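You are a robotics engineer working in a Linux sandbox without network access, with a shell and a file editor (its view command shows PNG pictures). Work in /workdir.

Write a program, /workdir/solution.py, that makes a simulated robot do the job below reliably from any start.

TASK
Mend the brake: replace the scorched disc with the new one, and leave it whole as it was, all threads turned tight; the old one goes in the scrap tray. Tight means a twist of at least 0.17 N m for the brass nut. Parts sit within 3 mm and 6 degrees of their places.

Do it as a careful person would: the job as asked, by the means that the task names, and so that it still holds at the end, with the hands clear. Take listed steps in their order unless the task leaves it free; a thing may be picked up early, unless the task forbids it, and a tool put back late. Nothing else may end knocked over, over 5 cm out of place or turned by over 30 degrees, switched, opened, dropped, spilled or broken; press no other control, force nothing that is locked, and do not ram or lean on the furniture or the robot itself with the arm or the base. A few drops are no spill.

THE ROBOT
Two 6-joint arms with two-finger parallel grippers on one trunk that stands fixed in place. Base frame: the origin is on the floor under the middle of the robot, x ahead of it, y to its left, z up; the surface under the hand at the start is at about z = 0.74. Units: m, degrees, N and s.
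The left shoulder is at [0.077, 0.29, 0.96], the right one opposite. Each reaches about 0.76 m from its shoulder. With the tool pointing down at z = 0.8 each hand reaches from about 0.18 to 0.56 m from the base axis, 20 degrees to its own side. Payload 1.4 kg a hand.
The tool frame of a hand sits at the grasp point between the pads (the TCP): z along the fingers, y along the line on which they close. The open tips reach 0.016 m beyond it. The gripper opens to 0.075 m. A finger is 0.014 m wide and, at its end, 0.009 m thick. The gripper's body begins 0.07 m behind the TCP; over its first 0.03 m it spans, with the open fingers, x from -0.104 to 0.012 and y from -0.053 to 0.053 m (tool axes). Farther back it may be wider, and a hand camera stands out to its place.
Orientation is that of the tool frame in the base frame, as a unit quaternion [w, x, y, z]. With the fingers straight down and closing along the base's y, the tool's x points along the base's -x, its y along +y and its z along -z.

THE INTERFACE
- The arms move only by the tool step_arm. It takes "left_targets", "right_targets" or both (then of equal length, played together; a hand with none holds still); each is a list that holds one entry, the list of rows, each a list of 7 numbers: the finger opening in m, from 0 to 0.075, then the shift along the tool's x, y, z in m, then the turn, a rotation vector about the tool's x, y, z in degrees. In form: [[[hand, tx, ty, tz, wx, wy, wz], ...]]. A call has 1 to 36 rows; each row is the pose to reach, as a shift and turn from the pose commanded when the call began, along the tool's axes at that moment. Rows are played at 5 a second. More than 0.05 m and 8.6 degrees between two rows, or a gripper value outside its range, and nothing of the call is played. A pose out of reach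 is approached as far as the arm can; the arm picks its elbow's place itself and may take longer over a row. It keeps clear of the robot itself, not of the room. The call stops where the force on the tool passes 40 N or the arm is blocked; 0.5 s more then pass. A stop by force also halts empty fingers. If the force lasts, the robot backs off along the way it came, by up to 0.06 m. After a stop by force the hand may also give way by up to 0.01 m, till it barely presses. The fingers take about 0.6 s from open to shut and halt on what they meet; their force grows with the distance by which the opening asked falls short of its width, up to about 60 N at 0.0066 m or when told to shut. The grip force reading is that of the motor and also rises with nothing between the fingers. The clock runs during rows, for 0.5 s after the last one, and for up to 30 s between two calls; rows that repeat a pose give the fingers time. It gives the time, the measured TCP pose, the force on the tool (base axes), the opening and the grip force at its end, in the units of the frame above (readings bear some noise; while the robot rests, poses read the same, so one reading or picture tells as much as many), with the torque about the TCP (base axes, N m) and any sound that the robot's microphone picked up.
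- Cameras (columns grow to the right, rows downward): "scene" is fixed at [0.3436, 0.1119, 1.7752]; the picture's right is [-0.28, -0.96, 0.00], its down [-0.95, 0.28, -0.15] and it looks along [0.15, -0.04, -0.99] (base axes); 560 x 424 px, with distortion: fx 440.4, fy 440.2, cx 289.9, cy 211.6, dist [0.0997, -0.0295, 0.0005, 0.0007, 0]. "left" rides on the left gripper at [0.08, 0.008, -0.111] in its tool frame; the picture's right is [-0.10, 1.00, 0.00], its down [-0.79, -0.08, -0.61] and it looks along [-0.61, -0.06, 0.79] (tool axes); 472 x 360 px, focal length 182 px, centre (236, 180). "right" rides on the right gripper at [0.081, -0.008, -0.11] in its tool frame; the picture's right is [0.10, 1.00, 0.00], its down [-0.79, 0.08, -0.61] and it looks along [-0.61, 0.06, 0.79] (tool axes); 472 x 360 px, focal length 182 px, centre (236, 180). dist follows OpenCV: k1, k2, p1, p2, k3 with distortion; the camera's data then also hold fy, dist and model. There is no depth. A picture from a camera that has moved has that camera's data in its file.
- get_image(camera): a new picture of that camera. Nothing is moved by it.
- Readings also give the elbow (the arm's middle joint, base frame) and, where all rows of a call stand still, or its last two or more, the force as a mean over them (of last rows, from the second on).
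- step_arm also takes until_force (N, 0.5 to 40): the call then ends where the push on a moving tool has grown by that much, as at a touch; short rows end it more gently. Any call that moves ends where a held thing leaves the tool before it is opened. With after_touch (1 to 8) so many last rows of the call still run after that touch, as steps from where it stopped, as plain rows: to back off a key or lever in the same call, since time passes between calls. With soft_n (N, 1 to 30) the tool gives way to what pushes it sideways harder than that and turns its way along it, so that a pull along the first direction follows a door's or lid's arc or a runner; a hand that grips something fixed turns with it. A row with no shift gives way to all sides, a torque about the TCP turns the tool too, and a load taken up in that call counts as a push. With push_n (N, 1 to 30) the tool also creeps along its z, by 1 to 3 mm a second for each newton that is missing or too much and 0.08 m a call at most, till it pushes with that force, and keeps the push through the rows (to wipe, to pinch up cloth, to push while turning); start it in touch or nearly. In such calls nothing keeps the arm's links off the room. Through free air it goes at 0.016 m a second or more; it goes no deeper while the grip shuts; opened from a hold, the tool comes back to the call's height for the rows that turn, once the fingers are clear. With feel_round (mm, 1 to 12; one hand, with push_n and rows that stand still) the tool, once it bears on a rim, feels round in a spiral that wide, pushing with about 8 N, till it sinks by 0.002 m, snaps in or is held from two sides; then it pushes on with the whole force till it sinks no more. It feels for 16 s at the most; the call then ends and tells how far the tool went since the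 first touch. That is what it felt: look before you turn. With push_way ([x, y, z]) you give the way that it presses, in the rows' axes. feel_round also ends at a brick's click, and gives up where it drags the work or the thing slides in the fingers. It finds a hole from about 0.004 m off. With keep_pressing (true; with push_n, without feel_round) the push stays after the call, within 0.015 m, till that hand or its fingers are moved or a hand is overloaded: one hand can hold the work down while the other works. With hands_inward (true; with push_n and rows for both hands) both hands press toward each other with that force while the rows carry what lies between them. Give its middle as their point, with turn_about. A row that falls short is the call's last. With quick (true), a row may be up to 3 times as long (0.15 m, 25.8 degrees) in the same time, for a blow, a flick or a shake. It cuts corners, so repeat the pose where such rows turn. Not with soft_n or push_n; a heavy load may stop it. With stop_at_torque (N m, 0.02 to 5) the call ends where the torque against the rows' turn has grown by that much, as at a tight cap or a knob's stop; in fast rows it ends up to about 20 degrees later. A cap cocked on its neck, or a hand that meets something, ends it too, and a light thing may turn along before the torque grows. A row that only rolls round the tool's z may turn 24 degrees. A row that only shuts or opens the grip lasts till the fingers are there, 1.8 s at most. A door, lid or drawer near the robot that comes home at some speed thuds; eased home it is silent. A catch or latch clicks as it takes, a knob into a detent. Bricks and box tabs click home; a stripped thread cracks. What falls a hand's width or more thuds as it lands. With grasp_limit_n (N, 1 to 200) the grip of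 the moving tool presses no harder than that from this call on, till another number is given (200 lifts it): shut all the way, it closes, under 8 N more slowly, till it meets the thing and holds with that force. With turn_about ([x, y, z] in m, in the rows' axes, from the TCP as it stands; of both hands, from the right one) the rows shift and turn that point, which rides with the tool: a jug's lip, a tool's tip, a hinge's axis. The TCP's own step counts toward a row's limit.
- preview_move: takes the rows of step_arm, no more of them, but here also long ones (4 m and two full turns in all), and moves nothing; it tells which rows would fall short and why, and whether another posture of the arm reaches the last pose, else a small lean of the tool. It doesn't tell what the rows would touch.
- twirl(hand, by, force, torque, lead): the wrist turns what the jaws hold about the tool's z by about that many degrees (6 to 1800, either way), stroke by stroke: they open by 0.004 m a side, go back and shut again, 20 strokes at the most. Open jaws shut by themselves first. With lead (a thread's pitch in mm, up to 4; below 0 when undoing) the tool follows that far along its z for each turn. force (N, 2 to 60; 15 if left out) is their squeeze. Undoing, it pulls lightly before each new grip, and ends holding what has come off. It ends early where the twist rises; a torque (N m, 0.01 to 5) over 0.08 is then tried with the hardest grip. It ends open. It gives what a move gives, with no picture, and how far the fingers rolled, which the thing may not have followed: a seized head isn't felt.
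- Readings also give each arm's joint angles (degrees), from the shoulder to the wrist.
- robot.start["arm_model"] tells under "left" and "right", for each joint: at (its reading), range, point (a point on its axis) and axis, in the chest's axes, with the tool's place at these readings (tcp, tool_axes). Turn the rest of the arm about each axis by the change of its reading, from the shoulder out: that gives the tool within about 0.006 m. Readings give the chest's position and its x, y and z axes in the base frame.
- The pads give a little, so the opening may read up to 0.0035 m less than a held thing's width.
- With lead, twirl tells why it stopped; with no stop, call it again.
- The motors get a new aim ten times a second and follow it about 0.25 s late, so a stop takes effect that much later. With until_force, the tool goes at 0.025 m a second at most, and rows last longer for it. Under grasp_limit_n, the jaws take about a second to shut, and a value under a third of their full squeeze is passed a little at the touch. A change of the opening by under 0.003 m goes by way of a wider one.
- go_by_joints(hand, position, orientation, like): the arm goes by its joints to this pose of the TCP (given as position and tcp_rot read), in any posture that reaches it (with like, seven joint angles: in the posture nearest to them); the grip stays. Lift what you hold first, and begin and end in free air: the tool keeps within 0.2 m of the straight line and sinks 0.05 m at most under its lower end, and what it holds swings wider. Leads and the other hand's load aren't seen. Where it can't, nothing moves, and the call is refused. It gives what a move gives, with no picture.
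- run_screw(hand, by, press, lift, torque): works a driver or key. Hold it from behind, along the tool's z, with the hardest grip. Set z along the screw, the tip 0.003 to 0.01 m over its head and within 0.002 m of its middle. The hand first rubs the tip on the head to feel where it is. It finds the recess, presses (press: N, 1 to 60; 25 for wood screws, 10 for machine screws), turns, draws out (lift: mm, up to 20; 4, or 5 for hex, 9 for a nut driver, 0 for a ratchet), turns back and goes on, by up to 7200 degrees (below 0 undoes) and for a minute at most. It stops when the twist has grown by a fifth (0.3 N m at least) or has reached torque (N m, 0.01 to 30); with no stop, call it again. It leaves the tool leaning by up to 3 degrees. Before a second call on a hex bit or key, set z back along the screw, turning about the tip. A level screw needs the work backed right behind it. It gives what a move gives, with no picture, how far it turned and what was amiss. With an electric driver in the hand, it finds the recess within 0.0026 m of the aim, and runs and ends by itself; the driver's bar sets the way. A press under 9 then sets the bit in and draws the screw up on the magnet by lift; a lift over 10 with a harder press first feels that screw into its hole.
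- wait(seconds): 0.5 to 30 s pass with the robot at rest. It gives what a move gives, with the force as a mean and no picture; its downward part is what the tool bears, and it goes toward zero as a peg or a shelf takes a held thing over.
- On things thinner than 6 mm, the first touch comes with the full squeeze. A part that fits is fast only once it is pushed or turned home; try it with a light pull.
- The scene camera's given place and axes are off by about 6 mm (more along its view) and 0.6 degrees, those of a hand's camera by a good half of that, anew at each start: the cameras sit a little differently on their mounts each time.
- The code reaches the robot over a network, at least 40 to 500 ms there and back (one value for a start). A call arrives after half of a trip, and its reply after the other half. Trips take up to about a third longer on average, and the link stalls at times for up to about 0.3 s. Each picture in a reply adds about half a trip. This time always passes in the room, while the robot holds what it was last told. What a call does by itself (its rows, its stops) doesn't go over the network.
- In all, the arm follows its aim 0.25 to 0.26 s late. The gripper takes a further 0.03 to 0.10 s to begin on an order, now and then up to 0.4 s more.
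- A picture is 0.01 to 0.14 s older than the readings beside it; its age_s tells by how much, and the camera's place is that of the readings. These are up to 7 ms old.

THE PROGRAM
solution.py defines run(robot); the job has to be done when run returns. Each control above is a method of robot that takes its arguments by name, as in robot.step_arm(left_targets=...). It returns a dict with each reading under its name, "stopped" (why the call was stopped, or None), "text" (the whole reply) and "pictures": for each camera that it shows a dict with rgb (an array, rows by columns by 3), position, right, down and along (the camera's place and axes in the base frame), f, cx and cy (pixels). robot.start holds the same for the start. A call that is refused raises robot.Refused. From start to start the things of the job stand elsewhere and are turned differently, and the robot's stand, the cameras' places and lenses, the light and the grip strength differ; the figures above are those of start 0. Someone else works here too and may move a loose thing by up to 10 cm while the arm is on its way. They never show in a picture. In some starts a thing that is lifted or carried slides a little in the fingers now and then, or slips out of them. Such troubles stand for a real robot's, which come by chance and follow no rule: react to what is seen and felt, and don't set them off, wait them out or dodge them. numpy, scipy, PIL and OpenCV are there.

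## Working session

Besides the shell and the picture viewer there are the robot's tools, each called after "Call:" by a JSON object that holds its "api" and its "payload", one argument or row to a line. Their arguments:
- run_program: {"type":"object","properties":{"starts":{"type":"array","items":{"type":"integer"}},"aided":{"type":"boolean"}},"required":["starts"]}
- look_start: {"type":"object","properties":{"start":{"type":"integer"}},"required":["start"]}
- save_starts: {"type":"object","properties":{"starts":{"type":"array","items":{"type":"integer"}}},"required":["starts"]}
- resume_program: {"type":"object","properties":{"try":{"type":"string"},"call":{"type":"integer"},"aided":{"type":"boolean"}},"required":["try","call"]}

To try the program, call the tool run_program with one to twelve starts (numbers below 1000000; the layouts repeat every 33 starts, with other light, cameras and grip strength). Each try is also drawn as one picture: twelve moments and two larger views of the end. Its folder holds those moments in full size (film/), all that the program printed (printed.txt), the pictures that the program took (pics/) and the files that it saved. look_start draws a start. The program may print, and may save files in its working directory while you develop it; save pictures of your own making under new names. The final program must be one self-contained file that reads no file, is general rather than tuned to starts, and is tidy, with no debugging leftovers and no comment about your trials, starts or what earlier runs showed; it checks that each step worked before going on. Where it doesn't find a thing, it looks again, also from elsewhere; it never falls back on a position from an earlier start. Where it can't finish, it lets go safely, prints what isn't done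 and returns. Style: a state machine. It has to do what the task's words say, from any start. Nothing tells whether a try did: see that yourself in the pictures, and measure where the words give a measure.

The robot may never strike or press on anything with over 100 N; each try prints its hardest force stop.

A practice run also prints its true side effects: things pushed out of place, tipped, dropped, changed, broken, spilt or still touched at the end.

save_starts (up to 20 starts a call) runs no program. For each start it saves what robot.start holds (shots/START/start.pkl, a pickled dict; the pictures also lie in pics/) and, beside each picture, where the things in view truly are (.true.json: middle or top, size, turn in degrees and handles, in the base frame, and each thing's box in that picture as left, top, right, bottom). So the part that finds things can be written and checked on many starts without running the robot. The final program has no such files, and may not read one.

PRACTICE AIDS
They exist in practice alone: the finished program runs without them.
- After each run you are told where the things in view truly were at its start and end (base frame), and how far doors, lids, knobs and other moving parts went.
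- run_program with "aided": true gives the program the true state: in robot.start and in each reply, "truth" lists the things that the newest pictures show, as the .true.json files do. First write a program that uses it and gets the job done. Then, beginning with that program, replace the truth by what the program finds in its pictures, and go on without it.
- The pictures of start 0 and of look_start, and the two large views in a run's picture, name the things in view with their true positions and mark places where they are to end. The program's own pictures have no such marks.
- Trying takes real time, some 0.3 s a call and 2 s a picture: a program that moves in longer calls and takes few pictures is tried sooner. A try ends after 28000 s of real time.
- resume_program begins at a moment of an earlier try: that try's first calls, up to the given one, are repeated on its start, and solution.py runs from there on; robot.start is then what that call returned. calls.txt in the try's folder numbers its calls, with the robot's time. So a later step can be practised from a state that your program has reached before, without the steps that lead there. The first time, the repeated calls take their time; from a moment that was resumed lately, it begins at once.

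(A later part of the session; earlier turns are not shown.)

```bash
cd /workdir && cat dev/e8.py dev/e9.py dev/e10.py dev/mock.py dev/ovl.py dev/mont.py
```

```text
class Job:
    def __init__(self, robot):
        self.link = Link(robot); self.arm = Arm(self.link, 'left')
        self.nuts = {0: 0.0, 1: 0.0, 2: 0.0}; self.plate_on = True

    def brake_shape(self):
        s = BODY + PLATE.shifted(UP * PLATE_SEAT) if self.plate_on else BODY
        for k, rise in self.nuts.items(): s = s + NUT.shifted(stud(k, NUT_SEAT + rise))
        return s

    def see_brake(self, anchored=False, first=False, others=()):
        A = self.arm; v = A.look(); piv = A.tool().p; g = B = self.brake
        if first:
            m = cv2.GaussianBlur(((v.lab[..., 2] > 15) & (v.lab[..., 1] > -8)).astype(np.float32), (0, 0), 5)
            N = np.array([.039 * heading(120 * k) + UP * .066 for k in range(3)]); sp = np.array([.004, .004, .004, 2.5, 2.5, 3])
            X = np.random.default_rng(0).normal(size=(2000, 6)) * sp; sc = []
            for x in X:
                uv = v.project(B.nudged(x, piv).apply(N)).round().astype(int); sc.append(m[uv[:, 1].clip(0, 359), uv[:, 0].clip(0, 471)].sum() - .01 * ((x / sp) ** 2).sum())
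            g = B.nudged(X[np.argsort(sc)[-20:]].mean(0), piv)
        p, q = v.fit(self.brake_shape(), g, [.005] * 3 + [2] * 3, (7, 6, 5, 4, 3, 3, 2, 2, 1.5, 1.5), piv, others)
        before = A.tool(); rel = p.inverse() @ before
        if not anchored:
            B = upright(np.zeros(3), bearing(p.r[:, 0])); B = B.shifted(at_height(before.p - B.apply(rel.p), TABLE))
        A.learn(B @ rel @ A.mount, anchored)
        if not anchored: self.brake = B.shifted(flat(A.tool().p - before.p))
        say('look q %.2f' % q, 'surprise', mm(before.step_to(B @ rel)), 'B', np.round(self.brake.p[:2] * 1000, 1), '%.1f' % bearing(self.brake.r[:, 0]), 'off', np.round(A.offsets, 1), 'local %.1f' % (A.local[2] * 1000), 'play %.2f' % A.play[0])
        v.pose = A.tool() @ A.mount
        return v

    def sweep(self, point):
        A = self.arm; az = A.azimuth(point); best = None
        for pitch in (12, 16, 20, 24, 28, 32):
            ends = []
            for way in (-1, 1):
                half = 0
                while half < 100 and A.reaches(pinch(point, az + way * (half + 5), pitch)): half += 5
                ends.append(az + way * half)
            score = ends[1] - ends[0] - 3 * pitch
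            if ends[1] > ends[0] and (best is None or score > best[0]): best = score, pitch, *ends
        return best[1:]

    def nut_point(self, k):
        return self.brake.apply(stud(k, max(BOSS_TOP + .0025, NUT_SEAT + self.nuts[k] + .0125)))

    def setup(self):
        A = self.arm; c = np.array(thing(self.link.robot.start, 'brake body')[0]['centre']); self.brake = upright(at_height(c, TABLE)); az = A.azimuth(c)
        for i, (r, z, yaw, pitch) in enumerate([(-.03, .86, 0, 14), (-.01, .84, -60, 18), (-.01, .84, 60, 18), (0, .835, 0, 28)]):
            p = at_height(c + r * heading(az), z)
            while not A.reaches(pinch(p, az + yaw, pitch), 45): p = p - .01 * heading(az)
            G = pinch(p, az + yaw, pitch); A.move(G); show('view', A, G); self.see_brake(True, i == 0)

    def unscrew(self, k, step):
        A = self.arm; pitch, lo, hi = self.sweep(self.nut_point(k)); say('sweep', pitch, lo, hi); Q = {'quick': True} if step > 8 else {}
        G = pinch(self.nut_point(k) + UP * .022, lo, pitch); A.move(G, opening=.045); show('above', A, G); self.see_brake()
        G = pinch(self.nut_point(k), lo, pitch); A.move(G, pace=.008); turned = 0
        while turned < 3000:
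            t0 = time.time(); show('at', A, G); self.see_brake()
            p = self.nut_point(k); G = pinch(p, lo, pitch); A.trim(G, .002); show('trim', A, G)
            A.grip(0., 40 if turned == 0 else 25); show('grip', A, G)
            first = turned == 0; end = lo + 40 if first else hi
            turned += end - lo; self.nuts[k] = min(turned / 360, 6) * THREAD_PITCH
            A.follow(arc(p, p + UP * (end - lo) / 360e3, lo, end, pitch, 5 if first else step), settle=1, free=False, force=-UP * 10 if first else None, **({} if first else Q)); show('turned %d' % turned, A, pinch(p, end, pitch))
            if first: A.move(pinch(p, end, pitch), free=False, settle=1)
            if turned > 2100:
                z0 = A.tool().p[2]; A.move(pinch(p + UP * .007, end, pitch), free=False); show('pull', A, pinch(p, end, pitch))
                if A.tool().p[2] > p[2] + (pinch(p, end, pitch).p[2] - p[2]) + .005: break
                A.move(pinch(p, end, pitch), free=False, settle=1)
            A.grip(.045)
            A.follow(arc(p, self.nut_point(k), end, lo, pitch, step), **Q); G = pinch(self.nut_point(k), lo, pitch); say('real %.0f' % (time.time() - t0))
        del self.nuts[k]
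        A.move(pinch(p + UP * .03, end, pitch)); self.see_brake()
        return pitch, p[2] - (TABLE + NUT_SEAT + .006)

    def park(self, spot, pitch, depth, opening):
        A = self.arm; yaw = A.azimuth(spot); T = A.tool()
        G = pinch(at_height(spot, TABLE + depth + .02), yaw, pitch)
        A.move(Pose(at_height(G.p, T.p[2]), G.r), G); show('over', A, G); A.look()
        G = pinch(at_height(spot, TABLE + depth), yaw, pitch); A.move(G.shifted(-UP * .003), pace=.005, free=False); show('down', A, G); A.look()
        A.grip(opening); A.move(G.shifted(UP * .075)); A.look()

def run(robot):
    try: main(robot)
    finally: save()
def main(robot):
    J = Job(robot); A = J.arm; J.setup(); c = J.brake.p.copy()
    step = 7.2 if abs(c[0] - .505) < .01 else 14
    for i, k in enumerate((2, 1, 0)):
        pitch, depth = J.unscrew(k, step); checkpoint(J, 'holding nut')
        J.park(c + [-.09, .11 + .055 * i, 0], pitch, depth, .045); checkpoint(J, 'parked')
    az = A.azimuth(c); pitch = next(p for p in range(12, 40, 4) if A.reaches(pinch(J.brake.apply(UP * .09), 0, p), 45)); yaw = 0
    G = pinch(J.brake.apply(UP * .075), yaw, pitch); A.move(G, opening=.056); J.see_brake()
    G = pinch(J.brake.apply(UP * .047), yaw, pitch); A.move(G, pace=.008); A.trim(G, .0012); show('boss', A, G); J.see_brake()
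    A.grip(0., 50); show('grip', A, G); A.look()
    A.move(G.shifted(UP * .012), pace=.003, free=False); show('lift', A, G); A.look(); A.doubt += .5
    A.move(G.shifted(UP * .045), pace=.006); show('lift', A, G); A.look(); J.plate_on = False; checkpoint(J, 'holding plate')
    J.park(c + [.02, .16, 0], pitch, .008, .056)
    for yaw, pitch, z, r in ((0, 14, .83, 0), (-60, 20, .80, 0), (60, 20, .80, 0), (0, 40, .80, .01), (0, 0, .85, .02), (0, 25, .805, .03)):
        p = at_height(c + r * heading(az), z)
        while not A.reaches(pinch(p, az + yaw, pitch), 40): p = p - .01 * heading(az)
        A.move(pinch(p, az + yaw, pitch), opening=.075); A.look()
    checkpoint(J, 'open')
NUT2 = solid(0.012, 0.014, 0.026, True) + solid(0.007, 0, 0.014, True) + ring(0.012, 0.026) + ring(0.0033, 0.026) + ring(.007, 0, .0015) + ring(.012, .014)
_main8 = main
def main(robot):
    c = thing(robot.start, 'brake body')[0]['centre']
    if abs(c[0] - .455) > .01: return _main8(robot)
    variant = c[1] > .19
    J = Job(robot); A = J.arm; J.setup(); k = 2
    pitch, depth = J.unscrew(k, 14); checkpoint(J, 'holding nut')
    _, lo, hi = J.sweep(J.brake.apply(stud(k, .06)))
    held = A.tool().inverse() @ upright(A.tool().apply(FINGERTIP) - UP * (depth + .0015))
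    def measure(spread):
        nonlocal held
        v = J.see_brake(others=[(NUT2, A.tool() @ held)])
        p, q = v.fit(NUT2, A.tool() @ held, spread, (6, 4, 3, 2, 1.5, 1.5), A.tool().apply(FINGERTIP)); held = A.tool().inverse() @ p
        say('nut q %.2f' % q, 'mouth-stud', np.round((p.p - J.brake.apply(stud(k, STUD_TOP))) * 1000, 1), 'tilt %.1f' % p.tilt(), 'held', np.round(held.p * 1000, 1))
    measure([.004, .004, .0015, 1.5, 1.5, .01])
    def pose(off, z, yaw):
        R = attitude(yaw, pitch); return Pose(J.brake.apply(stud(k, z)) + off - R @ held.p, R)
    def spin(off, z, a, b, force=None, **kw):
        n = int(np.ceil(abs(b - a) / 7)); return A.follow([pose(off, z, a + (b - a) * i / n) for i in range(1, n + 1)], settle=1, free=False, force=force, **kw)
    y0 = hi - 80
    offs = [(0, 0), (2, 0), (0, 2), (-3.5, 0), (0, -3.5)] if variant else [(-1.5, -1), (2, 2), (4, 0), (0, 5)]
    for off in offs + [None]:
        last = off is None; off = np.r_[off or (0, 0), 0] / 1000; say('=== offset', off * 1000)
        if last: y0 = hi
        A.move(pose(off, STUD_TOP + .02, y0)); G = pose(off, STUD_TOP + .003, y0); A.move(G, pace=.005); measure([.001, .001, .0005, .5, .5, .01])
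        G = pose(off, STUD_TOP + .003, y0); A.trim(G, .0008); show('hover', A, G); measure([.001, .001, .0005, .5, .5, .01])
        G = pose(off, STUD_TOP - .002, y0); A.move(G, pace=.002, free=False, force=-UP * 3); show('down', A, G); measure([.001, .001, .0005, .5, .5, .01])
        spin(off, STUD_TOP - .002, y0, lo, -UP * 3); show('cw', A, pose(off, STUD_TOP - .002, lo)); measure([.001, .001, .0005, .5, .5, .01])
        G = pose(0 * off, STUD_TOP + .005, lo); A.move(G, free=False); show('pull', A, G); A.look()
        if last: break
        if A.tool().p[2] < G.p[2] - .003:
            spin(0 * off, STUD_TOP - .002, lo, hi); show('ccw', A)
            A.move(pose(0 * off, STUD_TOP + .008, hi), free=False); show('lift', A); A.look()
    A.move(pose(off, STUD_TOP - .002, lo), free=False); checkpoint(J, 'started')
    turned = hi - lo; J.nuts[k] = .006 - turned / 360e3
    for i in range(16):
        p = J.nut_point(k); A.grip(.045); A.follow(arc(p, p, lo, hi, pitch, 14), quick=True); J.see_brake()
        p = J.nut_point(k); G = pinch(p, hi, pitch); A.trim(G, .002); A.grip(0., 30); show('grip', A, G); end = 1500 < turned
        r = A.follow(arc(p, p - UP * .0005, hi, lo, pitch, 7 if end else 14), settle=1, free=False, **({'stop_at_torque': .1, 'force': -UP * 8} if end else {'quick': True}))
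        yaw = A.yaw(A.tool()); turned += hi - yaw; J.nuts[k] = max(0, .006 - turned / 360e3); show('turned %d yaw %.1f' % (turned, yaw), A)
        if r: break
    A.look(); checkpoint(J, 'seated')
    for i in range(1, 16):
        A.follow([pinch(p, yaw - 1.5 * i, pitch)], settle=3, free=False, force=-UP * 12); show('tighten %.1f' % (1.5 * i), A, pinch(p, yaw, pitch)); A.look()
        if abs(A.reading('moment')[2]) > (.45 if variant else .9): break
    A.follow([pinch(p, A.yaw(A.tool()), pitch)], free=False); A.grip(.045); A.move(A.tool().shifted(UP * .05)); A.look()
STUDS = Shape()
for k in range(3): STUDS = STUDS + (solid(.003,.039,.053,True)+solid(.005,.03,.039,True)+ring(.005,.03,.0015)+ring(.003,.053,.0015)).shifted(stud(k))
DISC = solid(.028,0,.009)+ring(.028,.009)+ring(.028,0)
COLLAR = solid(.013,0,.01,True)+ring(.013,.01)+ring(.013,0)
def see(J, shape, others=()):
    A = J.arm; v = A.look(); T = A.tool()
    p, q = v.fit(shape, J.brake, [.004,.004,.0015,.5,.5,3], (6,5,4,3,2,1.5,1.5), T.p, others)
    rel = p.inverse() @ T; B = upright(np.zeros(3), bearing(p.r[:, 0])); B = B.shifted(at_height(T.p - B.apply(rel.p), TABLE))
    dz = (B @ rel).p[2] - T.p[2]; A.local = A.local + UP * dz * .7; J.brake = B
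    say('see q %.2f dz %.1f tilt %.1f' % (q, dz * 1000, p.tilt()), np.round(B.p * 1000, 1), '%.1f' % bearing(B.r[:, 0]))
    return v
def main(robot):
    J = restore(robot, '010_start14', 291); A = J.arm; J.brake = upright([.4075,.159,.74], 9.5)
    base = BODY + ring(.047,.03,.003) + STUDS
    S = base + DISC.shifted(UP*.03) + COLLAR.shifted(UP*.039)
    yaw, pitch = bearing(J.brake.r[:, 0]) - 60, 24
    A.move(pinch(J.brake.apply(UP*.075), yaw, pitch), opening=.042); see(J, S)
    A.move(pinch(J.brake.apply(UP*.056), yaw, pitch), pace=.01); see(J, S)
    G = pinch(J.brake.apply(UP*.0405), yaw, pitch); A.move(G, pace=.006); A.trim(G, .0012); show('collar', A, G); see(J, S)
    A.grip(0., 45); show('grip', A, G); A.look()
    for h in (4, 7, 10, 13, 16, 20, 24, 28, 34, 40):
        A.move(G.shifted(UP*h/1000), pace=.002, free=False); show('pull %d' % h, A, G); o = A.look()
        if A.tool().p[2] > G.p[2] + .018: break
    A.move(G.shifted(UP*.045)); see(J, base + DISC.shifted(UP*.03)); checkpoint(J, 'holding collar')
    if thing(TRUTH['now'], 'brake body')[0]['centre'][2] > .769: return
    J.park(np.array([.33,.39,0]), pitch, .0015, .042)
    S = base + DISC.shifted(UP*.03)
    A.move(pinch(J.brake.apply(UP*.085), yaw, pitch), opening=.068); see(J, S)
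    A.move(pinch(J.brake.apply(UP*.06), yaw, pitch), pace=.01); see(J, S); yaw = bearing(J.brake.r[:, 0]) - 60
    G = pinch(J.brake.apply(UP*.0315), yaw, pitch); A.move(G, pace=.006); A.trim(G, .0012); show('disc', A, G); see(J, S)
    A.grip(0., 35); show('grip', A, G); A.look()
    for h in (5, 10, 16, 26):
        A.move(G.shifted(UP*h/1000), pace=.003, free=False); show('pull %d' % h, A, G); o = A.look()
    A.move(G.shifted(UP*.05)); A.look(); checkpoint(J, 'holding disc')
    t = np.array([.401,-.108,0]); az = A.azimuth(t)
    A.move(pinch(at_height(t, .81), az, pitch)); A.look()
    G = pinch(at_height(t, .744), az, pitch); A.move(G, pace=.006, free=False); show('tray', A, G); A.look(); A.grip(.066); A.move(G.shifted(UP*.09)); A.look()
    az = A.azimuth(J.brake.p)
    for y, p, z, r in ((0, 14, .82, .02), (-60, 20, .80, .01), (60, 20, .80, .01), (0, 25, .805, .035)):
        A.move(pinch(at_height(J.brake.p + r * heading(az), z), az + y, p), opening=.075); see(J, base)
    checkpoint(J, 'bare')
import sys, os, pickle, importlib.util, numpy as np
spec = importlib.util.spec_from_file_location('sol', '/workdir/solution.py'); os.makedirs('/tmp/mock', exist_ok=True); os.chdir('/tmp/mock')
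S = importlib.util.module_from_spec(spec); spec.loader.exec_module(S)
import json
n = int(sys.argv[1]); start = pickle.load(open(f'/workdir/shots/{n}/start.pkl', 'rb'))
truth = {}
for c in ('left', 'right', 'scene'):
    d = json.load(open(f'/workdir/shots/{n}/pics/000_{c}.true.json'))
    for t in (d if isinstance(d, list) else d['things']): truth[(t['name'], str(t.get('centre')))] = t
start['truth'] = list(truth.values())
S.View.fit = lambda self, shape, guess, *a, **k: (guess, .6)
class Robot:
    class Refused(Exception): pass
    def __init__(s):
        s.start = start; s.o = dict(start); s.arms = {h: S.Arm(S.Link(s), h) for h in ('left', 'right')}; s.C = {h: a.chain(a.q) for h, a in s.arms.items()}
    def step_arm(s, **kw):
        o = dict(s.o); o['text'] = ''; o['stopped'] = None
        for h, a in s.arms.items():
            if h + '_targets' not in kw: continue
            rows = np.array(kw[h + '_targets'][0]); assert len(rows) <= 36; C = s.C[h]; last = C; k = 3 if kw.get('quick') else 1
            for r in rows:
                P = C @ S.Pose(r[1:4], S.turn(r[4:])); d = last.step_to(P); assert S.norm(d[:3]) < .05 * k and S.norm(d[3:]) < 8.6 * k and 0 <= r[0] <= .075; last = P
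                qc = a.solve(P, a.command); assert qc is not None, P.p
                a.command = qc; a.q = np.clip(a.q, qc - a.FRICTION, qc + a.FRICTION)
            s.C[h] = last; q = np.zeros(7); q[a.JOINTS] = a.q
            o[h + '_joint angles'] = list(q); o[h + '_position'] = list(a.chain(a.q).p); o[h + '_opening'] = max(rows[-1][0], .0226); o['clock'] = round(o['clock'] + .7 + .2 * len(rows), 1)
        s.o = o; return o
    def get_image(s, camera): return {'text': '', 'pictures': start['pictures'], 'truth': start['truth']}
S.run(Robot())
import sys; sys.path.insert(0,'/workdir/dev')
from core import *
from PIL import Image, ImageDraw
def overlay(view, items, centre, half=60, k=6, dots=True):
    u,v = np.round(view.project(np.asarray(centre))).astype(int)
    box=(u-half,v-half,u+half,v+half)
    im=Image.fromarray(view.rgb).crop(box).resize((2*half*k,)*2,Image.BICUBIC); d=ImageDraw.Draw(im)
    if dots:
      for shape,pose in items:
        pts,_=shape.outline(pose.inverse().apply(view.pose.p))
        for x,y in view.project(pose.apply(pts)):
            x=(x+.5-box[0])*k; y=(y+.5-box[1])*k; d.ellipse([x-1,y-1,x+1,y+1],fill=(0,255,0))
    return np.array(im)
import sys
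from PIL import Image, ImageDraw
def mont(files, out, cols=3, scale=1.0, crop=None, labels=None):
    ims=[Image.open(f).convert('RGB') if isinstance(f,str) else Image.fromarray(f) for f in files]
    if crop: ims=[i.crop(crop) for i in ims]
    ims=[i.resize((int(i.width*scale),int(i.height*scale)),Image.BICUBIC) for i in ims]
    w=max(i.width for i in ims); h=max(i.height for i in ims)
    rows=(len(ims)+cols-1)//cols
    M=Image.new('RGB',(w*cols,h*rows))
    for k,i in enumerate(ims):
        l=labels[k] if labels else (files[k].split('/')[-1] if isinstance(files[k],str) else str(k))
        ImageDraw.Draw(i).text((3,3),str(l),fill=(255,0,255))
        M.paste(i,(w*(k%cols),h*(k//cols)))
    M.save(out)
```

View /workdir/start0/pics/000_scene.png

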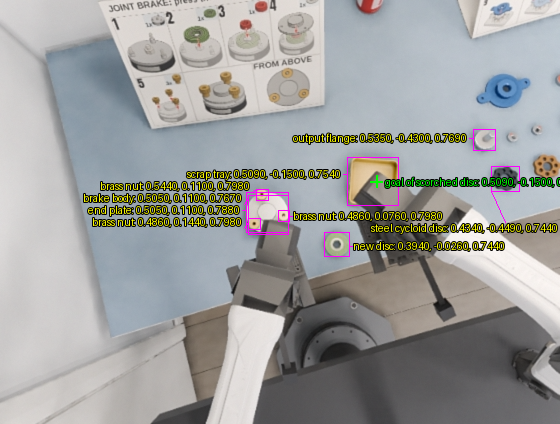

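```bash
cd /workdir && ls runs runs/011_start14 | head -80; cat shots/0/pics/*left*.true.json | head -80; cat runs/011_start14/printed.txt | head -30
```

```text
runs:
003_start14
004_start19
004_start20
004_start4
004_start7
005_start14
005_start23
005_start7
006_start14
007_start14
008_start14
009_start14
009_start7
010_start1
010_start10
010_start14
010_start23
010_start5
010_start7
011_start14

runs/011_start14:
calls.txt
ck_313.pkl
ck_339.pkl
ck_354.pkl
dev.txt
film
film.png
log.pkl
pics
printed.txt
solution.py
{"time_s": 0.0, "things": [{"name": "new disc", "centre": [0.394, -0.026, 0.744], "size": [0.056, 0.056, 0.009], "yaw": 19.0, "tilt": 0, "foot_top_z": [0.74, 0.749], "box": [145, 138, 175, 165]}, {"name": "end plate", "centre": [0.505, 0.11, 0.788], "size": [0.094, 0.094, 0.018], "yaw": -90.0, "tilt": 0, "foot_top_z": [0.779, 0.797], "box": [210, 184, 252, 216]}, {"name": "brass nut", "centre": [0.544, 0.11, 0.798], "size": [0.024, 0.024, 0.026], "yaw": -90.0, "tilt": 0, "foot_top_z": [0.785, 0.811], "box": [226, 213, 237, 227]}, {"name": "brass nut", "centre": [0.486, 0.144, 0.798], "size": [0.024, 0.024, 0.026], "yaw": -90.0, "tilt": 0, "foot_top_z": [0.785, 0.811], "box": [240, 193, 252, 208]}, {"name": "brass nut", "centre": [0.486, 0.076, 0.798], "size": [0.024, 0.024, 0.026], "yaw": -90.0, "tilt": 0, "foot_top_z": [0.785, 0.811], "box": [207, 194, 219, 209]}, {"name": "scrap tray", "top": [0.509, -0.15, 0.744], "size": [0.104, 0.104], "yaw": 159.0}, {"name": "scrap tray", "centre": [0.509, -0.15, 0.754], "size": [0.11, 0.11, 0.028], "yaw": 159.0, "tilt": 0, "foot_top_z": [0.74, 0.768], "box": [93, 175, 149, 220]}, {"name": "brake body", "centre": [0.505, 0.11, 0.767], "size": [0.096, 0.096, 0.053], "yaw": -90.0, "tilt": 0, "foot_top_z": [0.74, 0.793],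 "box": [210, 173, 252, 197]}, {"name": "steel cycloid disc", "centre": [0.434, -0.449, 0.744], "size": [0.057, 0.058, 0.009], "yaw": -55.0, "tilt": 0, "foot_top_z": [0.74, 0.749]}, {"name": "output flange", "centre": [0.535, -0.43, 0.769], "size": [0.046, 0.046, 0.058], "yaw": -80.0, "tilt": 0, "foot_top_z": [0.74, 0.798], "box": [25, 202, 36, 220]}]}
```

```bash
cd /workdir && cat > dev/lay.py <<'E'
import json, numpy as np, pickle
def truth(n):
    T = {}
    for c in ('left', 'right', 'scene'):
        d = json.load(open(f'/workdir/shots/{n}/pics/000_{c}.true.json'))
        for t in d['things']:
            if 'centre' in t: T[(t['name'], str(t['centre']))] = t
    return list(T.values())
if __name__ == '__main__':
  for n in range(33):
    T = truth(n); s = ''
    st = pickle.load(open(f'/workdir/shots/{n}/start.pkl', 'rb'))
    for name in ('brake body', 'new disc', 'scrap tray'):
        t = [t for t in T if t['name'] == name]
        if t:
            c = np.array(t[0]['centre']); s += ' | %s %.3f %.3f y%4d L%.3f R%.3f' % (name[:5], c[0], c[1], t[0]['yaw'], np.hypot(c[0]-.06, c[1]-.3), np.hypot(c[0]-.06, c[1]+.3))
        else: s += ' | none'
    oth = [(t['name'][:8], t['centre'][:2]) for t in T if t['name'] not in ('brake body', 'new disc', 'scrap tray', 'brass nut', 'end plate') and t['centre'][1] > -.38]
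    print(n, s, 'L', st['left_position'][:2], 'R', st['right_position'][:2], oth)
E
python3 dev/lay.py; cat runs/011_start14/dev.txt | cut -c1-220 | head -80
```

```text
0  | brake 0.505 0.110 y -90 L0.484 R0.605 | new d 0.394 -0.026 y  19 L0.467 R0.432 | scrap 0.509 -0.150 y 159 L0.636 R0.473 L [0.3029, 0.1342] R [0.3194, -0.0924] []
1  | brake 0.505 0.060 y -90 L0.506 R0.572 | new d 0.472 -0.062 y 179 L0.548 R0.476 | scrap 0.478 -0.222 y -82 L0.669 R0.425 L [0.3116, 0.113] R [0.3091, -0.1339] []
2  | brake 0.505 0.060 y -90 L0.506 R0.572 | new d 0.551 -0.043 y-157 L0.599 R0.554 | scrap 0.483 -0.165 y-166 L0.629 R0.444 L [0.2909, 0.1632] R [0.2578, -0.0828] [('door lev', [0.139, 0.522])]
3  | brake 0.505 0.060 y -90 L0.506 R0.572 | new d 0.395 0.121 y  97 L0.380 R0.538 | scrap 0.465 -0.078 y-107 L0.554 R0.462 L [0.2899, 0.1688] R [0.267, -0.0588] []
4  | brake 0.505 0.060 y -90 L0.506 R0.572 | new d 0.475 0.187 y 155 L0.430 R0.640 | scrap 0.516 -0.119 y-113 L0.619 R0.491 L [0.3052, 0.1391] R [0.2652, -0.0685] []
5  | brake 0.455 0.210 y -90 L0.405 R0.645 | new d 0.402 0.104 y-139 L0.394 R0.529 | scrap 0.420 -0.038 y-107 L0.494 R0.445 L [0.3546, 0.3091] R [0.2714, -0.0268] [('steel cy', [0.384, -0.349]), ('output f', [0.485, -0.33])]
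6  | brake 0.505 0.110 y -90 L0.484 R0.605 | new d 0.618 -0.083 y 139 L0.677 R0.599 | scrap 0.444 -0.050 y  25 L0.520 R0.458 L [0.3034, 0.1332] R [0.3212, -0.0957] []
7  | brake 0.505 0.110 y -90 L0.484 R0.605 | new d 0.431 -0.027 y  50 L0.495 R0.461 | scrap 0.528 -0.162 y 162 L0.658 R0.488 L [0.3284, 0.2208] R [0.2639, -0.0666] []
8  | brake 0.505 0.060 y -90 L0.506 R0.572 | new d 0.477 -0.109 y  61 L0.584 R0.459 | scrap 0.570 -0.242 y -64 L0.744 R0.513 L [0.3154, 0.1009] R [0.3116, -0.1143] []
9  | brake 0.505 0.210 y -90 L0.454 R0.677 | new d 0.405 0.210 y 159 L0.357 R0.616 | scrap 0.432 -0.054 y -92 L0.514 R0.446 L [0.3541, 0.2874] R [0.2714, -0.0056] [('steel cy', [0.434, -0.349])]
10  | brake 0.455 0.160 y -90 L0.419 R0.606 | new d 0.348 0.017 y -86 L0.404 R0.428 | scrap 0.397 -0.130 y -55 L0.546 R0.377 L [0.2827, 0.1788] R [0.2678, -0.0489] []
11  | brake 0.505 0.110 y -90 L0.484 R0.605 | new d 0.407 -0.028 y 148 L0.477 R0.441 | scrap 0.556 -0.088 y-119 L0.630 R0.539 L [0.2868, 0.1725] R [0.3137, -0.1153] []
12  | brake 0.405 0.160 y -90 L0.372 R0.575 | new d 0.465 0.043 y -37 L0.480 R0.531 | scrap 0.512 -0.101 y -88 L0.604 R0.494 L [0.3183, 0.2365] R [0.2675, -0.0408] [('brake le', [0.707, 0.139])]
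13  | brake 0.555 0.160 y -90 L0.514 R0.676 | new d 0.446 0.167 y  -5 L0.408 R0.606 | scrap 0.498 -0.026 y 106 L0.546 R0.517 L [0.3309, 0.2168] R [0.267, -0.0513] []
14  | brake 0.405 0.160 y -90 L0.372 R0.575 | new d 0.423 0.061 y -16 L0.435 R0.512 | scrap 0.401 -0.108 y-148 L0.532 R0.391 L [0.2918, 0.2676] R [0.2669, -0.0482] []
15  | brake 0.405 0.160 y -90 L0.372 R0.575 | new d 0.283 0.126 y-157 L0.283 R0.481 | scrap 0.371 -0.053 y -69 L0.470 R0.397 L [0.3105, 0.313] R [0.2703, -0.0276] [('door lev', [0.039, 0.622])]
16  | brake 0.555 0.160 y -90 L0.514 R0.676 | new d 0.640 0.056 y-151 L0.629 R0.681 | scrap 0.541 -0.152 y -72 L0.660 R0.503 L [0.3219, 0.229] R [0.2642, -0.0652] []
17  | brake 0.505 0.110 y -90 L0.484 R0.605 | new d 0.575 -0.056 y-121 L0.626 R0.570 | scrap 0.637 -0.186 y -79 L0.754 R0.588 L [0.3305, 0.2152] R [0.3092, -0.1198] [('door lev', [0.139, 0.572])]
18  | brake 0.555 0.160 y -90 L0.514 R0.676 | new d 0.586 0.032 y -54 L0.590 R0.622 | scrap 0.501 -0.120 y -87 L0.609 R0.476 L [0.2923, 0.1576] R [0.2665, -0.0535] []
19  | brake 0.505 0.160 y -90 L0.467 R0.640 | new d 0.412 -0.106 y -99 L0.537 R0.402 | scrap 0.538 -0.068 y  28 L0.603 R0.531 L [0.2327, 0.4929] R [0.2682, -0.047] [('door lev', [0.139, 0.622]), ('door', [-0.15, 0.622])]
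20  | brake 0.505 0.110 y -90 L0.484 R0.605 | new d 0.456 -0.040 y 156 L0.522 R0.474 | scrap 0.495 -0.186 y-118 L0.652 R0.450 L [0.3297, 0.2165] R [0.266, -0.0642] []
21  | brake 0.455 0.210 y -90 L0.405 R0.645 | new d 0.522 0.043 y-167 L0.529 R0.575 | scrap 0.479 -0.109 y -84 L0.586 R0.460 L [0.312, 0.2904] R [0.2708, -0.0266] [('steel cy', [0.384, -0.349]), ('output f', [0.485, -0.33])]
22  | brake 0.405 0.160 y -90 L0.372 R0.575 | new d 0.308 0.044 y -37 L0.356 R0.424 | scrap 0.463 -0.080 y -86 L0.554 R0.459 L [0.3078, 0.2481] R [0.2705, -0.0191] [('brake le', [0.685, 0.278])]
23  | brake 0.555 0.110 y -90 L0.530 R0.643 | new d 0.475 -0.017 y-156 L0.522 R0.502 | scrap 0.582 -0.203 y -82 L0.725 R0.531 L [0.3063, 0.1317] R [0.3176, -0.1025] []
24  | brake 0.505 0.110 y -90 L0.484 R0.605 | new d 0.693 0.056 y-101 L0.678 R0.726 | scrap 0.620 -0.067 y-103 L0.670 R0.607 L [0.3191, 0.2355] R [0.2689, -0.0521] []
25  | brake 0.505 0.210 y -90 L0.454 R0.677 | new d 0.538 0.087 y-167 L0.523 R0.615 | scrap 0.464 -0.050 y -88 L0.535 R0.475 L [0.299, 0.3031] R [0.2696, -0.0151] [('door lev', [0.139, 0.672]), ('steel cy', [0.434, -0.349])]
26  | brake 0.455 0.160 y -90 L0.419 R0.606 | new d 0.626 0.125 y-179 L0.592 R0.708 | scrap 0.501 0.005 y 103 L0.531 R0.536 L [0.3163, 0.2363] R [0.2684, -0.0354] []
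27  | brake 0.455 0.160 y -90 L0.419 R0.606 | new d 0.308 0.048 y-168 L0.354 R0.427 | scrap 0.402 -0.163 y-107 L0.576 R0.368 L [0.3319, 0.2162] R [0.2677, -0.068] []
28  | brake 0.505 0.110 y -90 L0.484 R0.605 | new d 0.456 -0.076 y  -3 L0.546 R0.455 | scrap 0.597 -0.169 y -65 L0.713 R0.553 L [0.2948, 0.1567] R [0.3107, -0.1172] []
29  | brake 0.555 0.210 y -90 L0.503 R0.711 | new d 0.561 0.056 y 152 L0.557 R0.615 | scrap 0.601 -0.064 y-101 L0.652 R0.590 L [0.3091, 0.2484] R [0.265, -0.0623] [('steel cy', [0.484, -0.349])]
30  | brake 0.505 0.110 y -90 L0.484 R0.605 | new d 0.504 -0.034 y-101 L0.556 R0.518 | scrap 0.616 -0.178 y-107 L0.733 R0.569 L [0.343, 0.1967] R [0.2641, -0.068] [('scorched', [0.505, 0.11])]
31  | brake 0.505 0.110 y -90 L0.484 R0.605 | new d 0.434 -0.212 y-104 L0.634 R0.384 | scrap 0.542 -0.054 y -68 L0.598 R0.541 L [0.3059, 0.1289] R [0.2609, -0.0676] []
32  | brake 0.505 0.110 y -90 L0.484 R0.605 | new d 0.577 -0.066 y-140 L0.633 R0.567 | scrap 0.446 -0.184 y -61 L0.619 R0.403 L [0.3047, 0.1312] R [0.3178, -0.0994] []
293    truth D 423 61 744 y-16 | P 426 315 749 y-83 | retaining collar 406 159 784 y-86 | N 427 229 751 y-104 t71 | N 321 322 753 y-93 | N 319 269 753 y-57 | O 406 159 774 y-86 | B 406 159 767 y-86 | T 401 -108 754 y-148
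293 see q 0.56 dz -0.4 tilt 0.4 [405.8 158.4 740. ] 4.3
295    truth 
295 see q 0.57 dz 0.4 tilt 0.6 [405.1 158.  740. ] 4.0
296 collar t 587.8 p [400.9 162.6 798.6] [-0.1 -0.4  0.6 -0.1 -0.2 -0.2] F [1.1, 0.1, 1.8] M [0.06, 0.01, 0.04] op 0.0423 0.1 lag [ 0.2  1.2  0.8 -0.7 -0.5 -0.4]
297    truth 
297 see q 0.54 dz 0.0 tilt 0.5 [404.9 158.  740. ] 4.3
298 grip t 589.5 p [401.2 162.8 798.3] [ 0.3 -0.2  0.3  0.1 -0.2 -0.3] F [-2.6, 2.2, 5.2] M [-0.01, 0.04, 0.04] op 0.0244 49.9 lag [ 0.2  1.1  0.8 -0.7 -0.6 -0.3]
299    truth 
300    >> step_arm heard: pop
300 pull 4 t 591.2 p [401.8 162.7 802.9] [ 0.8 -0.3  4.9 -0.1 -0.3  0.2] F [-0.9, -0.5, -1.9] M [0.07, -0.11, -0.02] op 0.0244 49.5 lag [-0.3 -0.9 -0.9  1.  -0.6  0.4]
301    truth retaining collar 406 158 788 y-85
302 pull 7 t 592.9 p [402.1 162.9 805.6] [ 1.1 -0.1  7.7  0.  -0.1  0.1] F [-0.1, -0.1, -2.9] M [0.06, -0.1, 0.02] op 0.0244 49.8 lag [-0.3 -1.2 -0.6  0.6 -0.6 -0.6]
303    truth retaining collar 406 158 791 y-85
304 pull 10 t 594.6 p [401.7 163.4 808.2] [ 0.7  0.4 10.2 -0.  -0.1  0.2] F [0.3, -0.5, -2.1] M [0.04, -0.04, 0.04] op 0.0244 49.5 lag [-0.2 -1.1 -0.6  0.7 -0.6 -0.6]
305    truth retaining collar 406 159 793 y-85
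306 pull 13 t 596.3 p [402.  161.8 811.8] [ 1.  -1.2 13.9  0.   0.1 -0.2] F [-0.7, 0.5, -2.5] M [-0.01, -0.06, 0.05] op 0.0244 49.4 lag [ 0.2 -1.3 -0.3  0.2 -0.5 -0.5]
307    truth retaining collar 406 158 797 y-86
308 pull 16 t 598.0 p [401.4 162.3 814.8] [ 0.4 -0.8 16.9 -0.  -0.2 -0. ] F [3.3, -1.2, -0.7] M [0.02, -0.04, -0.03] op 0.0244 49.7 lag [-0.4 -1.   0.9  0.8 -0.6  0.5]
309    truth retaining collar 406 158 800 y-86
310 pull 20 t 599.7 p [402.1 162.5 817.4] [ 1.1 -0.6 19.5 -0.1 -0.2 -0.1] F [-1.1, -0.4, -1.4] M [0.01, -0.03, 0.04] op 0.0244 50.1 lag [-0.3 -1.3 -0.8  1.  -0.5 -0.5]
311    truth retaining collar 406 158 802 y-86
313    truth retaining collar 408 158 830 y-85
313 see q 0.59 dz -0.0 tilt 0.3 [406.3 159.  740. ] 4.5
313 CHECKPOINT holding collar
314 over t 605.7 p [321.2 386.4 777.2] [-2.6 -1.6 -1.8 -0.4  0.6  0.1] F [0.0, -0.2, 1.7] M [-0.06, 0.08, -0.08] op 0.0244 49.5 lag [-0.3  1.   0.8 -1.   0.6  0.4]
315    truth retaining collar 329 383 763 y-17 t2
316 down t 608.0 p [323.7 388.  759.3] [-0.1  0.1  0.3 -0.  -0.1  0.1] F [-1.2, -0.8, 8.6] M [0.0, 0.06, 0.0] op 0.0244 50.1 lag [-0.3  2.   0.9 -1.6  0.6 -0.6]
317    truth retaining collar 332 384 745 y-17 t2
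320    truth retaining collar 332 384 745 y-17
322    truth 
322 see q 0.59 dz 0.4 tilt 0.5 [405.5 158.4 740. ] 4.4
324    truth 
324 see q 0.57 dz 0.1 tilt 0.6 [405.2 158.2 740. ] 4.5
326 disc t 620.8 p [401.1 163.2 788.7] [-0.5 -0.4 -0.2  0.3  0.   0.2] F [-4.0, -0.4, 0.3] M [0.02, -0.05, 0.06] op 0.0683 0.1 lag [-0.5  1.1 -0.8  0.7 -1.  -0.9]
327    truth 
327 see q 0.50 dz 0.1 tilt 0.8 [405.3 158.4 740. ] 4.3
328 grip t 622.9 p [401.6 163.4 788.8] [ 0.1 -0.2 -0.2  0.1  0.   0. ] F [-3.7, -0.5, 0.0] M [0.02, -0.02, 0.03] op 0.0545 29.9 lag [-0.3  1.  -0.8  0.7 -0.6 -0.6]
329    truth O 406 159 775 y-86
330 pull 5 t 624.6 p [401.9 163.8 792.7] [ 0.3  0.1  3.7 -0.   0.  -0. ] F [0.0, -0.7, -4.2] M [0.0, -0.04, 0.06] op 0.0545 29.7 lag [-0.2 -1.4 -0.8  0.9 -0.5 -0.5]
331    truth O 406 159 778 y-86
332 pull 10 t 626.5 p [401.9 163.7 797.6] [0.3 0.1 8.6 0.1 0.1 0.1] F [0.0, 0.1, -4.4] M [-0.02, -0.04, -0.02] op 0.0545 30.1 lag [ 0.3 -1.4 -0.8  0.8  0.5  0.5]
333    truth O 406 159 782 y-86
334 pull 16 t 628.4 p [399.7 163.7 802.9] [-1.8  0.1 13.9  0.1  0.4  0.1] F [0.3, 0.0, -2.9] M [0.06, -0.07, 0.0] op 0.0545 30.3 lag [ 0.2 -1.4 -1.   0.7 -0.5  0.4]
335    truth O 404 159 787 y-86
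336 pull 26 t 630.7 p [400.7 164.2 813.9] [-0.8  0.6 24.9  0.1  0.3 -0. ] F [-0.6, -1.2, -3.2] M [0.04, -0.05, 0.06] op 0.0545 29.0 lag [-0.2 -1.3 -0.9  0.6 -0.5 -0.4]
337    truth O 404 159 799 y-86
339    truth O 404 159 823 y-86
339 CHECKPOINT holding disc
340    >> step_arm left hand out of reach, approached as far as the arm can: row 6 (row 6: the arm would meet the other arm; short by 0.02 m and 0.0 degrees)
341    truth O 399 38 817 y-82 t2
342    >> step_arm left hand out of reach, approached as far as the arm can: row 1 (row 1: the arm would meet the other arm; short by 0.004 m and 1.0 degrees)
342 tray t 635.3 p [394.2  40.6 832.8] [ -2.7 143.6  71.4   0.7   1.5  -0.2] F [-3.2, 2.9, -0.1] M [0.01, 0.09, -0.06] op 0.0545 29.7 lag [ 13.6  27.8 -30.1   1.1   6.3  12.7]
343    truth O 399 38 816 y-81 t2
345    >> step_arm left hand out of reach, approached as far as the arm can: row 9 (row 9: the arm would meet the other arm; short by 0.035 m and 4.0 degrees)
346    truth O 342 3 744 y-47 t180
348    truth 
348 see q 0.56 dz -0.1 tilt 0.4 [405.1 159.5 740. ] 4.4
350    truth 
350 see q 0.51 dz -0.1 tilt 0.4 [405.  158.7 740. ] 4.2
352    truth retaining collar 332 384 745 y-17
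352 see q 0.47 dz -0.8 tilt 0.8 [405.  158.1 740. ] 4.1
354    truth O 342 3 744 y-47 t180
354 see q 0.53 dz -1.0 tilt 0.4 [405.9 158.2 740. ] 4.5
354 CHECKPOINT bare
```

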